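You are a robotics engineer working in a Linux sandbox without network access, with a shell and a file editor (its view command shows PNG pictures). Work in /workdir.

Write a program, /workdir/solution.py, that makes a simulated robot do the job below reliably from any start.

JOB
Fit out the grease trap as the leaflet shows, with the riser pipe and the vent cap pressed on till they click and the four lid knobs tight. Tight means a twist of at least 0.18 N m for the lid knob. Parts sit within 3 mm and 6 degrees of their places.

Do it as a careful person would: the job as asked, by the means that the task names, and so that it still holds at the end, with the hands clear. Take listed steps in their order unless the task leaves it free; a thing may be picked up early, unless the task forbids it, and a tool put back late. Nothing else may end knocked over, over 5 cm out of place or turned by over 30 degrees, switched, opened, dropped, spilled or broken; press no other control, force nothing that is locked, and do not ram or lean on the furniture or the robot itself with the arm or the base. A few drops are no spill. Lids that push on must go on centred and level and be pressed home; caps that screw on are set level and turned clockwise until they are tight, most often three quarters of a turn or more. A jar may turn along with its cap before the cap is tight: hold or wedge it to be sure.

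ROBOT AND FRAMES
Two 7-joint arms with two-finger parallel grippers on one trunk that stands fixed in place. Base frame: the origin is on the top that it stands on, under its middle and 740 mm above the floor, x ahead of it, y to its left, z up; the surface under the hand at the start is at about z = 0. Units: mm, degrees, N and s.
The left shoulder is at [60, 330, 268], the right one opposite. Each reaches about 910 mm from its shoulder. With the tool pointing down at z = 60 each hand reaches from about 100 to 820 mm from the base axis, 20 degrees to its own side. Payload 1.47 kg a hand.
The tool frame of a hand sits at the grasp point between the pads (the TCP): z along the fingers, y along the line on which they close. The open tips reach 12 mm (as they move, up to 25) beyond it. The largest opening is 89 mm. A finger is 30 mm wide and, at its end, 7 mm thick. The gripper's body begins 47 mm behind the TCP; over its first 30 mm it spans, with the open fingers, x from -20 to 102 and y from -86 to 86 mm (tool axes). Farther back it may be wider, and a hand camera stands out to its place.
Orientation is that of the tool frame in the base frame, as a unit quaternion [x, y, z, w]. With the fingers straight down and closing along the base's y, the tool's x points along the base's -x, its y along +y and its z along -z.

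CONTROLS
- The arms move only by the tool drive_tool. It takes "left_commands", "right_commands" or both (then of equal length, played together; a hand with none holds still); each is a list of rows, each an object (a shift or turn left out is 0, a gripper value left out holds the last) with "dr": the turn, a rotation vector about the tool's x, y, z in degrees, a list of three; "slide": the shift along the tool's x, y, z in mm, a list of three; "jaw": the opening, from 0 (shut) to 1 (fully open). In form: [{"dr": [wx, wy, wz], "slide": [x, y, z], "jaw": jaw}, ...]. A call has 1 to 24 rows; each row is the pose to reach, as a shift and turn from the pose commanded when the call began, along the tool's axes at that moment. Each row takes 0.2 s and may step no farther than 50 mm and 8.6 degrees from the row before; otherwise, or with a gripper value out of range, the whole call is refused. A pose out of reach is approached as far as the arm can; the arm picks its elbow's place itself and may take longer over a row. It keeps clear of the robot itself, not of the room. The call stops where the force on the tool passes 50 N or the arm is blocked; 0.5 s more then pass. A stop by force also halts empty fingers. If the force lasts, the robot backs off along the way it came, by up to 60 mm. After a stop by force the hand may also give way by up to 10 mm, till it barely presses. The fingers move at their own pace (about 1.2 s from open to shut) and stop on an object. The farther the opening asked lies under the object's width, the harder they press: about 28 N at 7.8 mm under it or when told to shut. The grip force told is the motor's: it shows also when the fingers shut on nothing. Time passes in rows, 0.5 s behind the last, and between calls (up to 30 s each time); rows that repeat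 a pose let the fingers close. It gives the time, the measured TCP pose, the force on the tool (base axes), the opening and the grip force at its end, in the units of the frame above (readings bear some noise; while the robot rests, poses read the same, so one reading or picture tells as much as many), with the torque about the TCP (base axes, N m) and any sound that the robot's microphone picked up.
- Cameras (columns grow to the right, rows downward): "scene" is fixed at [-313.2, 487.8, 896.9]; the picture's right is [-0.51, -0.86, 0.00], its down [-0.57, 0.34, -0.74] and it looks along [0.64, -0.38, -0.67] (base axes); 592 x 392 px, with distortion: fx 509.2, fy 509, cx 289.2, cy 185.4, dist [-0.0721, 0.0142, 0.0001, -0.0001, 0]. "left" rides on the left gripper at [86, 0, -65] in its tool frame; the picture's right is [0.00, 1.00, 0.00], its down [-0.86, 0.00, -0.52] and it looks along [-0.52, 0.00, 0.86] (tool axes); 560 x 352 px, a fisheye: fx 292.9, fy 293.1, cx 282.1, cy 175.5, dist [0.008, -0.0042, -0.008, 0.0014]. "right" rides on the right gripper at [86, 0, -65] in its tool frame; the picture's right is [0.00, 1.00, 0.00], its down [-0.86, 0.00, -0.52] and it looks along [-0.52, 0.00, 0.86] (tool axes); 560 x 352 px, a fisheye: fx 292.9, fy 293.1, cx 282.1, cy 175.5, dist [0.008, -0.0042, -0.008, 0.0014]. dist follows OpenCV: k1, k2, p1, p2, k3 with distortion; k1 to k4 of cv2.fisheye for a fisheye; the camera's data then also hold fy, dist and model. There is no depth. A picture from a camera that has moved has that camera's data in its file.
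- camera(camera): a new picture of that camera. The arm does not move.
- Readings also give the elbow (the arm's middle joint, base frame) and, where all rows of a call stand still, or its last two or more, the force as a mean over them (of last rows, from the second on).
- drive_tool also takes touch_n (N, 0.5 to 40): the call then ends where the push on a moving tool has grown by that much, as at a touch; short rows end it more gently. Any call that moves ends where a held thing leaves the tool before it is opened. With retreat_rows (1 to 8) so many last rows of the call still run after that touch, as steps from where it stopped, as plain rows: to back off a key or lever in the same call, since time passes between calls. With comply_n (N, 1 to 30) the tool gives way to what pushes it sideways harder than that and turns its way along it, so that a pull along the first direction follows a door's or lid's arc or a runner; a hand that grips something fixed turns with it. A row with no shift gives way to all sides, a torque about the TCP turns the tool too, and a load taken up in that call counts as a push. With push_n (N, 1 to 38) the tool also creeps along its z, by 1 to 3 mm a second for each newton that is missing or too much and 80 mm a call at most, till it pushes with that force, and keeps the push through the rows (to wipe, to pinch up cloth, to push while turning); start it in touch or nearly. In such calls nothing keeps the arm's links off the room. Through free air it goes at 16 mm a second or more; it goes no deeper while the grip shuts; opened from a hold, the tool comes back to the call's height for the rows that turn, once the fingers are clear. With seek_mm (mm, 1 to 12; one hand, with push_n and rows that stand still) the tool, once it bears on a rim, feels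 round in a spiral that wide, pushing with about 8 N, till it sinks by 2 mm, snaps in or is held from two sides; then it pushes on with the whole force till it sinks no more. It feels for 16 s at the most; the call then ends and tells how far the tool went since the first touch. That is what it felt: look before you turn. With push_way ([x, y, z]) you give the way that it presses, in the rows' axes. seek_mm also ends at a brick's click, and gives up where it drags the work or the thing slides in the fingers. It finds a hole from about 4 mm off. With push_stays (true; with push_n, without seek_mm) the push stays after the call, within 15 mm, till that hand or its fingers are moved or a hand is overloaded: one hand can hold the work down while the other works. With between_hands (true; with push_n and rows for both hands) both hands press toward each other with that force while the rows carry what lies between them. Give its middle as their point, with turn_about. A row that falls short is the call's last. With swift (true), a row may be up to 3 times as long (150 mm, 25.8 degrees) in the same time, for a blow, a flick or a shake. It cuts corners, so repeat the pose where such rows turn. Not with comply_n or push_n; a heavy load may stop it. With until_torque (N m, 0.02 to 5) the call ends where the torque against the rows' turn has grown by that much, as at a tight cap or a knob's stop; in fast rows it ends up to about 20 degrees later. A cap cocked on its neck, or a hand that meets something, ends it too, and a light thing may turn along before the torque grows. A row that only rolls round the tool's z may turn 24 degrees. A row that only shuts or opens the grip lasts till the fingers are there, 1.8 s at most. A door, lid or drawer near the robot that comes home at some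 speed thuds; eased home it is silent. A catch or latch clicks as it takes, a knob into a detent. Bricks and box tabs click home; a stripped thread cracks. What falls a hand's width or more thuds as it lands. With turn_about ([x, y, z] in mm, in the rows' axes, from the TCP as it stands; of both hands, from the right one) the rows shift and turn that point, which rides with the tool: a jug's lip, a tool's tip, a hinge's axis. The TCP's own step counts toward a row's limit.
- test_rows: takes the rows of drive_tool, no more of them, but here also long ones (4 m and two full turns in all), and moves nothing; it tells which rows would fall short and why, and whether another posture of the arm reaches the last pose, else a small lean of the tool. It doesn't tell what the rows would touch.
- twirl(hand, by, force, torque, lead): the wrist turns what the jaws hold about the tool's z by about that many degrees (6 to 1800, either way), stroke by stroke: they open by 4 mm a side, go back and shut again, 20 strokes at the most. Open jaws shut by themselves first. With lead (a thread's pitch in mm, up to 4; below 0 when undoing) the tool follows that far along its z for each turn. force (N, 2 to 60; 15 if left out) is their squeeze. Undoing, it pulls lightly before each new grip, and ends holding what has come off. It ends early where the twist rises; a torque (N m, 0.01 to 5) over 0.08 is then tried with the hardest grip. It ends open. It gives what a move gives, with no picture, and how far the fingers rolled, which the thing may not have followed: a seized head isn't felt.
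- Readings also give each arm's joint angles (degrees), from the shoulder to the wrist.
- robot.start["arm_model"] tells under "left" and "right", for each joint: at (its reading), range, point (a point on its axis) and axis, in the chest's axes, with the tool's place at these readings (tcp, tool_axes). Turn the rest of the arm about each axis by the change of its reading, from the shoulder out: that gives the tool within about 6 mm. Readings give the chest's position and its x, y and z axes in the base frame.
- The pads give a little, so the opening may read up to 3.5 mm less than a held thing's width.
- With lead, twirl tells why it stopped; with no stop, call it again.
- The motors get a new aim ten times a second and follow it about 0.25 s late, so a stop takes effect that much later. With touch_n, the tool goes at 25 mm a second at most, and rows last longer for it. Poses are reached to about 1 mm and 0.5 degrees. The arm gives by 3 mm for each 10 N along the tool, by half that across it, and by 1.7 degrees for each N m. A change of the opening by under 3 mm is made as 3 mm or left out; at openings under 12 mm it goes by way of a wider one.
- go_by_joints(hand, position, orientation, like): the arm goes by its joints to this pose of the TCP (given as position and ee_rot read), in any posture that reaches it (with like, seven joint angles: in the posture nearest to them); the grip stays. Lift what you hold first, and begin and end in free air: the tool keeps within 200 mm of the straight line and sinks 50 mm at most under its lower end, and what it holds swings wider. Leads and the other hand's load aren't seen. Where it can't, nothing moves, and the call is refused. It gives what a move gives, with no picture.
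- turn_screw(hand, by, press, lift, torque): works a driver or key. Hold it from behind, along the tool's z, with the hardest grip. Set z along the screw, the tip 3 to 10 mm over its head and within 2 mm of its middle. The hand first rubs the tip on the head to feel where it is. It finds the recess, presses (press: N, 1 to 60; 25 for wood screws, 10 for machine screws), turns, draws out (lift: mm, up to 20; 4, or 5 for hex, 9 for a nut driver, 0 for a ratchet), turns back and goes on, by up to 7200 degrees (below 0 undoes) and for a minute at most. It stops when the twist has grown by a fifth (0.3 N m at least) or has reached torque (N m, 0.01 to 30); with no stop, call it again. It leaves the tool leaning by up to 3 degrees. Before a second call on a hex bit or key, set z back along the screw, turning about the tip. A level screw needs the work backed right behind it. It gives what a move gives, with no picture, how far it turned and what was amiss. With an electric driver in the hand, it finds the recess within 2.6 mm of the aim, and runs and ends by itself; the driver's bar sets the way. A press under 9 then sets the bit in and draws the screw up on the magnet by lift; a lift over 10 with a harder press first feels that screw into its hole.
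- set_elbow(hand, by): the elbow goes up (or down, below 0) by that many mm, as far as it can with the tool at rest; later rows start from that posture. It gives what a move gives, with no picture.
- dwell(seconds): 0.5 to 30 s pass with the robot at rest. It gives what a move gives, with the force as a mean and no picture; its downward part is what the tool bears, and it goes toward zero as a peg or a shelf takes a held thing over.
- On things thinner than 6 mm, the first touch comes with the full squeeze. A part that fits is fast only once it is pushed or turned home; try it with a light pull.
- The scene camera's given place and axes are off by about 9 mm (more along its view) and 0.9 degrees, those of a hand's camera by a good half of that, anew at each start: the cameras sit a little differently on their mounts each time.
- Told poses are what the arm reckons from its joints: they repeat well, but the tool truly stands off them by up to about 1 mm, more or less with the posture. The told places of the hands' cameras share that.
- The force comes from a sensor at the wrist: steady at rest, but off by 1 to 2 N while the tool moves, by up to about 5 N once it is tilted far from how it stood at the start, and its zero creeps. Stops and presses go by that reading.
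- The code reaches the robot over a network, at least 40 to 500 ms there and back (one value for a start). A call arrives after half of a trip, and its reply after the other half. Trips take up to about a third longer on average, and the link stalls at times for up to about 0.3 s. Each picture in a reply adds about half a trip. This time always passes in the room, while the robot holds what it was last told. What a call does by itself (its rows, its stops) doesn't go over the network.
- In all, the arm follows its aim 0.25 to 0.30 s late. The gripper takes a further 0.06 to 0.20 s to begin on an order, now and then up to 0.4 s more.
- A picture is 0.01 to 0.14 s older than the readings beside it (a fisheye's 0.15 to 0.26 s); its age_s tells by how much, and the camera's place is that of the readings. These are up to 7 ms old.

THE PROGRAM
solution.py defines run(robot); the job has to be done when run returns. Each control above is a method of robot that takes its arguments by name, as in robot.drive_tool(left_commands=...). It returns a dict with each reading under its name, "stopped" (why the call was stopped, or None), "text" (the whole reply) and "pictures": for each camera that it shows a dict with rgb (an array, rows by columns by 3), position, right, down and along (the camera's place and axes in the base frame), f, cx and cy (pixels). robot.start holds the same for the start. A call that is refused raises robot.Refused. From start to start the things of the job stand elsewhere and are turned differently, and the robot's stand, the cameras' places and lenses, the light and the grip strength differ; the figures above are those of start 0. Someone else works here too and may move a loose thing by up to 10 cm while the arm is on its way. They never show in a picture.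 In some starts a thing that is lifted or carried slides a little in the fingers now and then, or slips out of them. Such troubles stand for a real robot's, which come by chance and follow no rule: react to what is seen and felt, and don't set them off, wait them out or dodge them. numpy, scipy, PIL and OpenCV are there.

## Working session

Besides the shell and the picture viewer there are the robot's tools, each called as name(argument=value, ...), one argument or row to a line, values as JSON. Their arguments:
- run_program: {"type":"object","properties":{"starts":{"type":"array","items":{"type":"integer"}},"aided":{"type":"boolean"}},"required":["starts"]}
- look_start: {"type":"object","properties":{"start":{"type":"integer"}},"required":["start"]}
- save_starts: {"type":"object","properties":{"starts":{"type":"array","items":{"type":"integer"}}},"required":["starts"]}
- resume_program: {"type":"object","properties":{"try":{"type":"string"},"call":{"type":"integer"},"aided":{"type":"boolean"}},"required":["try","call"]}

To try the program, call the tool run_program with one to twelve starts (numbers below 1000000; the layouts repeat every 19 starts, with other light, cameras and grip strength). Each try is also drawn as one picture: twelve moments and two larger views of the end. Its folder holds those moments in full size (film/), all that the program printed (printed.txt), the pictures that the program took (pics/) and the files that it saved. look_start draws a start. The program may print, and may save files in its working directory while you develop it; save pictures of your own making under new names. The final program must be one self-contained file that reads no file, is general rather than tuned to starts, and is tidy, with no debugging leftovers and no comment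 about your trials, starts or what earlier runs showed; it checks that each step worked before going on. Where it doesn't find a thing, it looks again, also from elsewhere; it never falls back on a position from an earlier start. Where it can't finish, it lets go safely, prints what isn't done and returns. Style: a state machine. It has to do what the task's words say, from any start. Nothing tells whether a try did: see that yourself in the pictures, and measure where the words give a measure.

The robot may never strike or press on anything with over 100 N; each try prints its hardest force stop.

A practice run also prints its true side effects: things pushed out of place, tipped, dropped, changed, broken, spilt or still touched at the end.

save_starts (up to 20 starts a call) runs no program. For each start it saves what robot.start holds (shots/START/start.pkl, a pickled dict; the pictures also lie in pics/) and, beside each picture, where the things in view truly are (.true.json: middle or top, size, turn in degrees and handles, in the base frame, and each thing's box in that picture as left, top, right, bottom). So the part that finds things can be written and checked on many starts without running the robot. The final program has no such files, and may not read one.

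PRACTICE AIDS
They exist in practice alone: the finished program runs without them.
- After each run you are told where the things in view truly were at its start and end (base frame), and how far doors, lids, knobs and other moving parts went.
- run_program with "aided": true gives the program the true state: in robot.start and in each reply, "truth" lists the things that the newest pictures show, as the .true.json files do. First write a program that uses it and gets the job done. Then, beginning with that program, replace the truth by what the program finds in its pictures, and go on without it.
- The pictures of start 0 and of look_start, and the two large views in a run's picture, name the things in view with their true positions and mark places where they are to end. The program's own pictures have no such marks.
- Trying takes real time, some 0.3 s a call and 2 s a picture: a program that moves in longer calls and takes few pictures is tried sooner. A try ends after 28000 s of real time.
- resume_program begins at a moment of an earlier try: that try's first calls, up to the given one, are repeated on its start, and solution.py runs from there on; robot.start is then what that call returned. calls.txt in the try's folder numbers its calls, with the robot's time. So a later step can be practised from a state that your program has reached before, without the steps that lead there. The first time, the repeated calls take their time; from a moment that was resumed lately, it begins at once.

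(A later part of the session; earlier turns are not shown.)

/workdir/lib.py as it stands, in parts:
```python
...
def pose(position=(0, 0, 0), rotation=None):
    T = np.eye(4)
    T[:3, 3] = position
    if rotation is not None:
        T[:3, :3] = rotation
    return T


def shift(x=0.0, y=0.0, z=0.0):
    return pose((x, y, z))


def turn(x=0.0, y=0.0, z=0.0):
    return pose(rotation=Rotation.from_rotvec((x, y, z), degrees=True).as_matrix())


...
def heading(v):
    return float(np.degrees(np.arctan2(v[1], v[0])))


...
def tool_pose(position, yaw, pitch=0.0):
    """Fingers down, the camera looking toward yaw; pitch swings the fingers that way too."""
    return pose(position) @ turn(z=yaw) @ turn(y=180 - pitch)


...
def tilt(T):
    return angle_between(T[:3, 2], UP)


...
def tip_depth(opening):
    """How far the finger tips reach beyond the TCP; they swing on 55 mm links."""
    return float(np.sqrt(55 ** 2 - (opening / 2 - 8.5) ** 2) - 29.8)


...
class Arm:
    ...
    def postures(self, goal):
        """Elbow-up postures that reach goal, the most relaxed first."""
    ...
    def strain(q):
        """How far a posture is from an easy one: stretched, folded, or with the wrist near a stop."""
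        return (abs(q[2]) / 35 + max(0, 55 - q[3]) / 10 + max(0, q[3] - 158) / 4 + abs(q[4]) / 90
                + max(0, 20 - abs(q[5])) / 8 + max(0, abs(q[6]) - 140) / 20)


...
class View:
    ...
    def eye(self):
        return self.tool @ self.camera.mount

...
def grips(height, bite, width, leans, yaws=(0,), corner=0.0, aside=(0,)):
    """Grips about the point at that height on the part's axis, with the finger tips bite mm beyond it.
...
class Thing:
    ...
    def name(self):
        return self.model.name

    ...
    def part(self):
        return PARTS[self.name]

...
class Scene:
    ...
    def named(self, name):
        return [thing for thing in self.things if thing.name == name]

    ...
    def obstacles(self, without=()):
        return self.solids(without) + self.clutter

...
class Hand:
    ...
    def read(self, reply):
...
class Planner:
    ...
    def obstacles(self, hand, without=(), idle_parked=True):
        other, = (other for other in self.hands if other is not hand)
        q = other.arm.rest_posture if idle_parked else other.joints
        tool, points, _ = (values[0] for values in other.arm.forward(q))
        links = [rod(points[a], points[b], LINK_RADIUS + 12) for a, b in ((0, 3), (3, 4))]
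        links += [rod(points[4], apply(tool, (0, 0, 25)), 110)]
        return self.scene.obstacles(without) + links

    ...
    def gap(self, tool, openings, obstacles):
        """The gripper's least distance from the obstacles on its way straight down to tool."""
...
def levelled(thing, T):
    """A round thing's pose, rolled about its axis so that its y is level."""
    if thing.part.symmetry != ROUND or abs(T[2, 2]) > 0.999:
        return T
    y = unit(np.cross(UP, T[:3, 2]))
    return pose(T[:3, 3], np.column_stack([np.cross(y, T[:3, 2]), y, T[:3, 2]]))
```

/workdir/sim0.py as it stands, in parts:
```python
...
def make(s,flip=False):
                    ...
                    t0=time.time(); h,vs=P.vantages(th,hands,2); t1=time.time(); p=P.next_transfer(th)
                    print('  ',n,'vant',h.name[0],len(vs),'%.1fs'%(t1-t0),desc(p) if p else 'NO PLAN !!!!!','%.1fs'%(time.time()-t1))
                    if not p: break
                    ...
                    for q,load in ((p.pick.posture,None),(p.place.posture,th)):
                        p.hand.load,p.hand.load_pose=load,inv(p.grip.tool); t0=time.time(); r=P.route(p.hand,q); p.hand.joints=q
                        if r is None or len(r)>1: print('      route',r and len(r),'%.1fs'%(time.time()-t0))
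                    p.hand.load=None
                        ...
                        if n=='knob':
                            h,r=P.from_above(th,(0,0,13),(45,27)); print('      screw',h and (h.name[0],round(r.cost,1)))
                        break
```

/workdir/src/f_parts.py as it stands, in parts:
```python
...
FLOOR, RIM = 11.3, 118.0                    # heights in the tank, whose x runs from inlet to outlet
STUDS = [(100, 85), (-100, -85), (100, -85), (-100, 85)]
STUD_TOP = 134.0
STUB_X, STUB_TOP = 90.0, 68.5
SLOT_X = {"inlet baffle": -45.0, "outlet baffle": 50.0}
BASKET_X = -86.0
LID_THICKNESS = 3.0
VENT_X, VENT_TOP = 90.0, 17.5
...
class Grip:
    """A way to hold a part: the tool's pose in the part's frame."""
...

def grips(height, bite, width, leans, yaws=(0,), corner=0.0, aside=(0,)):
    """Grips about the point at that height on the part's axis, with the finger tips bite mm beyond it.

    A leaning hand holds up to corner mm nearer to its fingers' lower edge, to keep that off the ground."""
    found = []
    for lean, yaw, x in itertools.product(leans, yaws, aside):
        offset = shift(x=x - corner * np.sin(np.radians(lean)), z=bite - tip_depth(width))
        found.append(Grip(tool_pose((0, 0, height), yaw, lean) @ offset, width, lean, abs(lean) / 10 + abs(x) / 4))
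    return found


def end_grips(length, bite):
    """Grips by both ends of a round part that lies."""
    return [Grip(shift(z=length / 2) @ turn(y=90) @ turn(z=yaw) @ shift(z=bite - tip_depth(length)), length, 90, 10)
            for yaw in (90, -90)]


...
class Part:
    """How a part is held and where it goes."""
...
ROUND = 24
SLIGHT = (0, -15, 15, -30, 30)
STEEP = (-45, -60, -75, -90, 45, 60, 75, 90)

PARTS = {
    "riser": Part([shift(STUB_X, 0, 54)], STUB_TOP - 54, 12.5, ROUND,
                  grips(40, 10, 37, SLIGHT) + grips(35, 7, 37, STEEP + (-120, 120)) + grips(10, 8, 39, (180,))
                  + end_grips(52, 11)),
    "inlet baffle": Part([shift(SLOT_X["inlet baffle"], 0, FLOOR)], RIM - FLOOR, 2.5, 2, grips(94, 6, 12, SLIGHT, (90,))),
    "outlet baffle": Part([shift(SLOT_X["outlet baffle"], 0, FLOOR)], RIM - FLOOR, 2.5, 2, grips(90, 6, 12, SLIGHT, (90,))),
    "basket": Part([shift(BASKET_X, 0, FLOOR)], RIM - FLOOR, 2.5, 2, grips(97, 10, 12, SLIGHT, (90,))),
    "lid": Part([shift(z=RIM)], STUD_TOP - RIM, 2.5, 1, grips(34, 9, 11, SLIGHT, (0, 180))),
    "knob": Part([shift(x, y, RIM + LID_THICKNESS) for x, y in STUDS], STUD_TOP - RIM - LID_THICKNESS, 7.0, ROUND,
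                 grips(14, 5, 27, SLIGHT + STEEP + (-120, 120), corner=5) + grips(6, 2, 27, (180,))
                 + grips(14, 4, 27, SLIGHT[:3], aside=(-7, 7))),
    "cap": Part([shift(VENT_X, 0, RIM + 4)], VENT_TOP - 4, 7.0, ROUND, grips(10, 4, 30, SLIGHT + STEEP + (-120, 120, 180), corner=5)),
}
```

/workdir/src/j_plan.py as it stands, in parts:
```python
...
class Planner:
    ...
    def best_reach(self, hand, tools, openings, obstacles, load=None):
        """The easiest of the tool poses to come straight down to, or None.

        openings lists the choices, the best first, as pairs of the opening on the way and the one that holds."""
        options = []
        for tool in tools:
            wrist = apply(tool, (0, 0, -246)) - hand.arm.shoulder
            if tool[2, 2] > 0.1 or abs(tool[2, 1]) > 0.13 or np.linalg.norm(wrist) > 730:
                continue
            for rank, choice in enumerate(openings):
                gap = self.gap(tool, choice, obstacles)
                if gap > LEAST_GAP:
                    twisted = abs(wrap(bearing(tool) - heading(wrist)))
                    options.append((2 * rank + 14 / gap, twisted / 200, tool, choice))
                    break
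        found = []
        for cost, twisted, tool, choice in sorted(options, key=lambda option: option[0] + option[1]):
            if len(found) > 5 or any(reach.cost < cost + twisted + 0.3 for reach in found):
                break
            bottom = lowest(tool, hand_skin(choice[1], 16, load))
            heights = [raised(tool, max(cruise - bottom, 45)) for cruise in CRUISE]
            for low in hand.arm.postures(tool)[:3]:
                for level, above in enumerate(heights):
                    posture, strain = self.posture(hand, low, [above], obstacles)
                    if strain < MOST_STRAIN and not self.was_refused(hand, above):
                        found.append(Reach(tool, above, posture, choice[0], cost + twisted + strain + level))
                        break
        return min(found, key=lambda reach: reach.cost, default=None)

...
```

```bash
cd /workdir && cat > tmp1.py <<'E'
from sim0 import *
for s in (4,15):
    sc,hands,P=make(s); th=sc.named('riser')[0]
    for wo in ([],sc.named('basket')):
        ob=P.obstacles(hands[0],[th]+wo); R=[]; C=pose(th.centre)@turn(z=heading(th.pose[:3,2]))
        for yaw in (0,90,180,270):
          w=52 if yaw%180 else 38
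          for pitch in range(-60,46,15):
            for roll in (-15,0,15) if w==38 else (0,):
              for off in (-20,-10,0,10,20) if w==38 else (-10,0,10):
                for bite in (5,10):
                  T=C@turn(z=yaw)@(shift(x=off) if w==38 else np.eye(4))@turn(x=roll)@tool_pose((0,0,0),0,pitch)@shift(x=off*(w==52),z=bite-tip_depth(w))
                  R.append((round(float(P.gap(T,(w+8,w),ob)),1),yaw,pitch,roll,off,bite))
        print(s,len(wo),sorted(R)[::-1][:8])
sc,hands,P=make(10); th=[k for k in sc.named('knob') if tilt(k.pose)>30][0]
for flip in (0,180):
  T0=pose(th.centre)@turn(z=flip)@pose(-th.centre)@th.pose
  for g in th.part.grips[:15]:
    for k in (0,180):
        T=levelled(th,T0)@turn(z=k)@g.tool
        if T[2,2]<0.1: print(flip,g.lean,[(round(P.gap(T,(37,27),P.obstacles(h,[th])),1),[round(h.arm.strain(q),1) for q in h.arm.postures(T)[:1]]) for h in hands])
E
python3 tmp1.py | sed 's/np.float64//g'
```

```text
4 0 [(12.0, 0, 0, -15, 10, 5), (10.1, 0, 0, -15, 20, 5), (8.4, 0, -15, -15, -10, 5), (5.6, 0, -15, -15, 0, 5), (5.5, 0, 0, -15, 20, 10), (5.5, 0, 0, -15, 10, 10), (4.9, 0, 0, -15, 0, 5), (4.5, 0, 0, -15, 0, 10)]
4 1 [(12.0, 0, 0, -15, 10, 5), (10.1, 0, 0, -15, 20, 5), (8.4, 0, -15, -15, -10, 5), (5.6, 0, -15, -15, 0, 5), (5.5, 0, 0, -15, 20, 10), (5.5, 0, 0, -15, 10, 10), (4.9, 0, 0, -15, 0, 5), (4.5, 0, 0, -15, 0, 10)]
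15 0 [(6.9, 270, -15, 0, 10, 5), (6.9, 90, 15, 0, -10, 5), (5.2, 270, -15, 0, 10, 10), (5.2, 90, 15, 0, -10, 10), (1.6, 90, 0, 0, 10, 10), (1.6, 90, 0, 0, 10, 5), (-0.1, 270, -45, 0, 0, 5), (-0.4, 270, -45, 0, 0, 10)]
15 1 [(20.0, 90, 15, 0, 10, 5), (18.5, 270, -30, 0, 0, 5), (16.8, 270, -45, 0, 10, 5), (16.4, 90, 15, 0, 0, 5), (14.1, 90, 15, 0, 0, 10), (13.8, 90, 30, 0, 0, 5), (13.6, 270, -30, 0, 10, 5), (13.6, 90, 30, 0, -10, 5)]
0 0 [((-53.0), [(1.4)]), ((-53.0), [(0.7)])]
0 0 [((-105.2), [(0.2)]), ((-105.2), [(1.3)])]
0 -15 [((-76.5), [(2.4)]), ((-76.5), [(1.3)])]
0 15 [((-49.2), [(1.8)]), ((-49.2), [(0.7)])]
0 -30 [((-49.4), [(2.8)]), ((-49.4), [(1.0)])]
0 30 [((-49.4), [(1.8)]), ((-49.4), [(0.9)])]
0 -45 [((-49.5), [(5.8)]), ((-49.5), [(1.0)])]
0 -60 [((-49.7), []), ((-49.7), [(0.5)])]
0 -75 [((-48.3), []), ((-48.3), [(0.2)])]
0 -90 [((-11.2), []), ((-16.4), [(0.2)])]
0 45 [((-49.5), [(4.0)]), ((-49.5), [(1.0)])]
0 60 [((-49.7), []), ((-49.7), [(0.5)])]
0 75 [((-48.3), []), ((-48.3), [(0.2)])]
0 90 [((-11.8), []), ((-16.4), [(0.0)])]
0 -120 [((-4.2), [(1.9)]), ((-4.2), [])]
0 120 [((-4.2), [(4.0)]), ((-4.2), [])]
180 0 [((-53.0), [(1.7)]), ((-53.0), [])]
180 0 [((-105.2), [(0.1)]), ((-105.2), [])]
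180 -15 [((-76.5), [(0.1)]), ((-76.5), [])]
180 15 [((-25.7), [(1.9)]), ((-25.7), [])]
180 -30 [((-41.7), [(0.1)]), ((-41.7), [])]
180 30 [((-18.1), [(1.9)]), ((-18.1), [])]
180 -45 [((-14.5), [(1.0)]), ((-14.5), [])]
180 -60 [((-6.0), [(3.9)]), ((-6.0), [])]
180 -75 [((1.9), []), ((1.9), [])]
180 -90 [((-1.5), [(6.5)]), ((-10.2), [(0.0)])]
180 45 [((-14.5), [(1.9)]), ((-14.5), [])]
180 60 [((-6.0), [(1.9)]), ((-6.0), [])]
180 75 [((-9.6), [(3.2)]), ((-9.6), [])]
180 90 [((-11.2), [(6.5)]), ((-11.2), [(0.2)])]
180 -120 [((-48.9), []), ((-48.9), [(0.5)])]
180 120 [((-48.9), []), ((-48.9), [(0.5)])]
```

```bash
cd /workdir && python3 - <<'E'
p='src/f_parts.py'; s=open(p).read()
s=s.replace('''def grips(height, bite, width, leans, yaws=(0,), corner=0.0, aside=(0,)):''','''def grips(height, bite, width, leans, yaws=(0,), corner=0.0, aside=(0,), cost=0.0):''')
s=s.replace("abs(lean) / 10 + abs(x) / 4))","cost + abs(lean) / 10 + abs(x) / 4))")
s=s.replace('''    return [Grip(shift(z=length / 2) @ turn(y=90) @ turn(z=yaw) @ shift(z=bite - tip_depth(length)), length, 90, 10)
            for yaw in (90, -90)]''','''    return [Grip(shift(z=length / 2) @ turn(y=90) @ turn(z=yaw) @ shift(x=x, z=bite - tip_depth(length)), length, 90, 10 + abs(x) / 5)
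            for yaw, x in itertools.product((90, -90), (0, -10, 10))]''')
a=s.index("STEEP = ")
s=s[:a]+'''STEEP = (-45, -60, -75, -90, 45, 60, 75, 90)
ACROSS = (-75, -90, -105, -120, 75, 90, 105, 120)

PARTS = {
    "riser": Part([shift(STUB_X, 0, 54)], STUB_TOP - 54, 12.5, ROUND,
                  grips(40, 10, 37, SLIGHT) + grips(35, 7, 37, STEEP) + end_grips(52, 8) + grips(10, 8, 39, (180,))
                  + grips(42, 5, 37, ACROSS, cost=2) + grips(14, 5, 39, ACROSS, cost=2)),
    "inlet baffle": Part([shift(SLOT_X["inlet baffle"], 0, FLOOR)], RIM - FLOOR, 2.5, 2, grips(94, 6, 12, SLIGHT, (90,))),
    "outlet baffle": Part([shift(SLOT_X["outlet baffle"], 0, FLOOR)], RIM - FLOOR, 2.5, 2, grips(90, 6, 12, SLIGHT, (90,))),
    "basket": Part([shift(BASKET_X, 0, FLOOR)], RIM - FLOOR, 2.5, 2, grips(97, 10, 12, SLIGHT, (90,))),
    "lid": Part([shift(z=RIM)], STUD_TOP - RIM, 2.5, 1, grips(34, 9, 11, SLIGHT, (0, 180))),
    "knob": Part([shift(x, y, RIM + LID_THICKNESS) for x, y in STUDS], STUD_TOP - RIM - LID_THICKNESS, 7.0, ROUND,
                 grips(14, 5, 27, SLIGHT + STEEP, corner=5) + grips(14, 4, 27, SLIGHT[:3], aside=(-7, 7))
                 + grips(14, 3, 27, (-60, 60) + ACROSS, cost=2) + grips(14, 3, 27, (180,))),
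    "cap": Part([shift(VENT_X, 0, RIM + 4)], VENT_TOP - 4, 7.0, ROUND,
                grips(10, 4, 30, SLIGHT + STEEP, corner=5) + grips(9, 3, 30, ACROSS + (180,), cost=2)),
}
'''
open(p,'w').write(s)
p='src/j_plan.py'; s=open(p).read()
s=s.replace("abs(tool[2, 1]) > 0.13","abs(tool[2, 1]) > 0.3")
s=s.replace("options.append((2 * rank + 14 / gap, twisted / 200, tool, choice))","options.append((2 * rank + 14 / gap + 8 * abs(tool[2, 1]), twisted / 200, tool, choice))")
open(p,'w').write(s)
s=open('sim0.py').read()
s=s.replace("if r is None or len(r)>1: print('      route',r and len(r),'%.1fs'%(time.time()-t0))","if r is None: print('      route None',q0.round(),q.round())").replace("t0=time.time(); r=P.route","q0=p.hand.joints; r=P.route")
s=s.replace("print('      screw',h and (h.name[0],round(r.cost,1)))","h or print('NO SCREW')")
s=s.replace("print('  ',n,'vant'","(not p or p.cost>12 or len(vs)<2) and print('  ',n,'vant'")
open('sim0.py','w').write(s)
E
(timeout 550 python3 sim0.py 4 5 10 > s1.txt 2>&1 &  sleep 1; timeout 550 python3 sim0.py 11 15 17 > s2.txt 2>&1; wait); cat s1.txt s2.txt | cut -c1-130
```

```text
START 4 0 []
   riser vant l 2 0.2s r lean90 cost 15.7(3.7,2.6) op56 ->spot [554. 108.] t89 12.5s
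   riser vant r 2 0.2s l lean-60 cost 15.1(7.0,1.6) op56 ->spot [580. 108.] t0 12.3s
START 4 1 []
   riser vant l 2 0.2s r lean-90 cost 16.8(3.6,1.7) op58 ->spot [554. 108.] t89 9.1s
   riser vant r 2 0.3s l lean-60 cost 15.1(7.0,1.6) op56 ->spot [580. 108.] t0 13.1s
START 5 0 []
   riser vant r 2 0.3s l lean-75 cost 21.4(6.0,5.4) op56 ->spot [292. 324.] t0 12.9s
START 5 1 []
      route None [ 98.  14.   0. 103. 151. -44.  61.] [113.  44.   0.  66. -37. 119. 139.]
START 10 0 []
   riser vant l 2 0.3s r lean90 cost 14.3(3.4,1.4) op56 ->spot [ 14. 156.] t89 23.6s
   knob vant l 2 0.3s l lean-90 cost 25.3(11.9,3.8) op36 2.8s
START 10 1 []
START 11 0 []
   riser vant l 2 0.3s l lean90 cost 15.4(2.3,1.6) op58 ->spot [ 124. -158.] t89 15.0s
START 11 1 []
   riser vant l 2 0.3s l lean-75 cost 15.9(1.6,4.3) op56 ->spot [  52. -156.] t0 13.8s
START 15 0 []
   riser vant l 2 0.3s r lean90 cost 18.1(2.8,2.8) op71 ->spot [ 124. -158.] t89 9.7s
START 15 1 []
   riser vant l 2 0.2s l lean90 cost 17.6(4.0,1.1) op71 ->spot [ 124. -158.] t89 10.0s
START 17 0 []
   riser vant l 2 0.1s l lean-60 cost 16.4(8.5,1.5) op56 ->spot [604. 228.] t0 7.3s
      route None [ 82.  -3.   0. 122.  -0.  61.  93.] [  97.   19.  -35.   98. -169.  -67.   -8.]
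START 17 1 []
```

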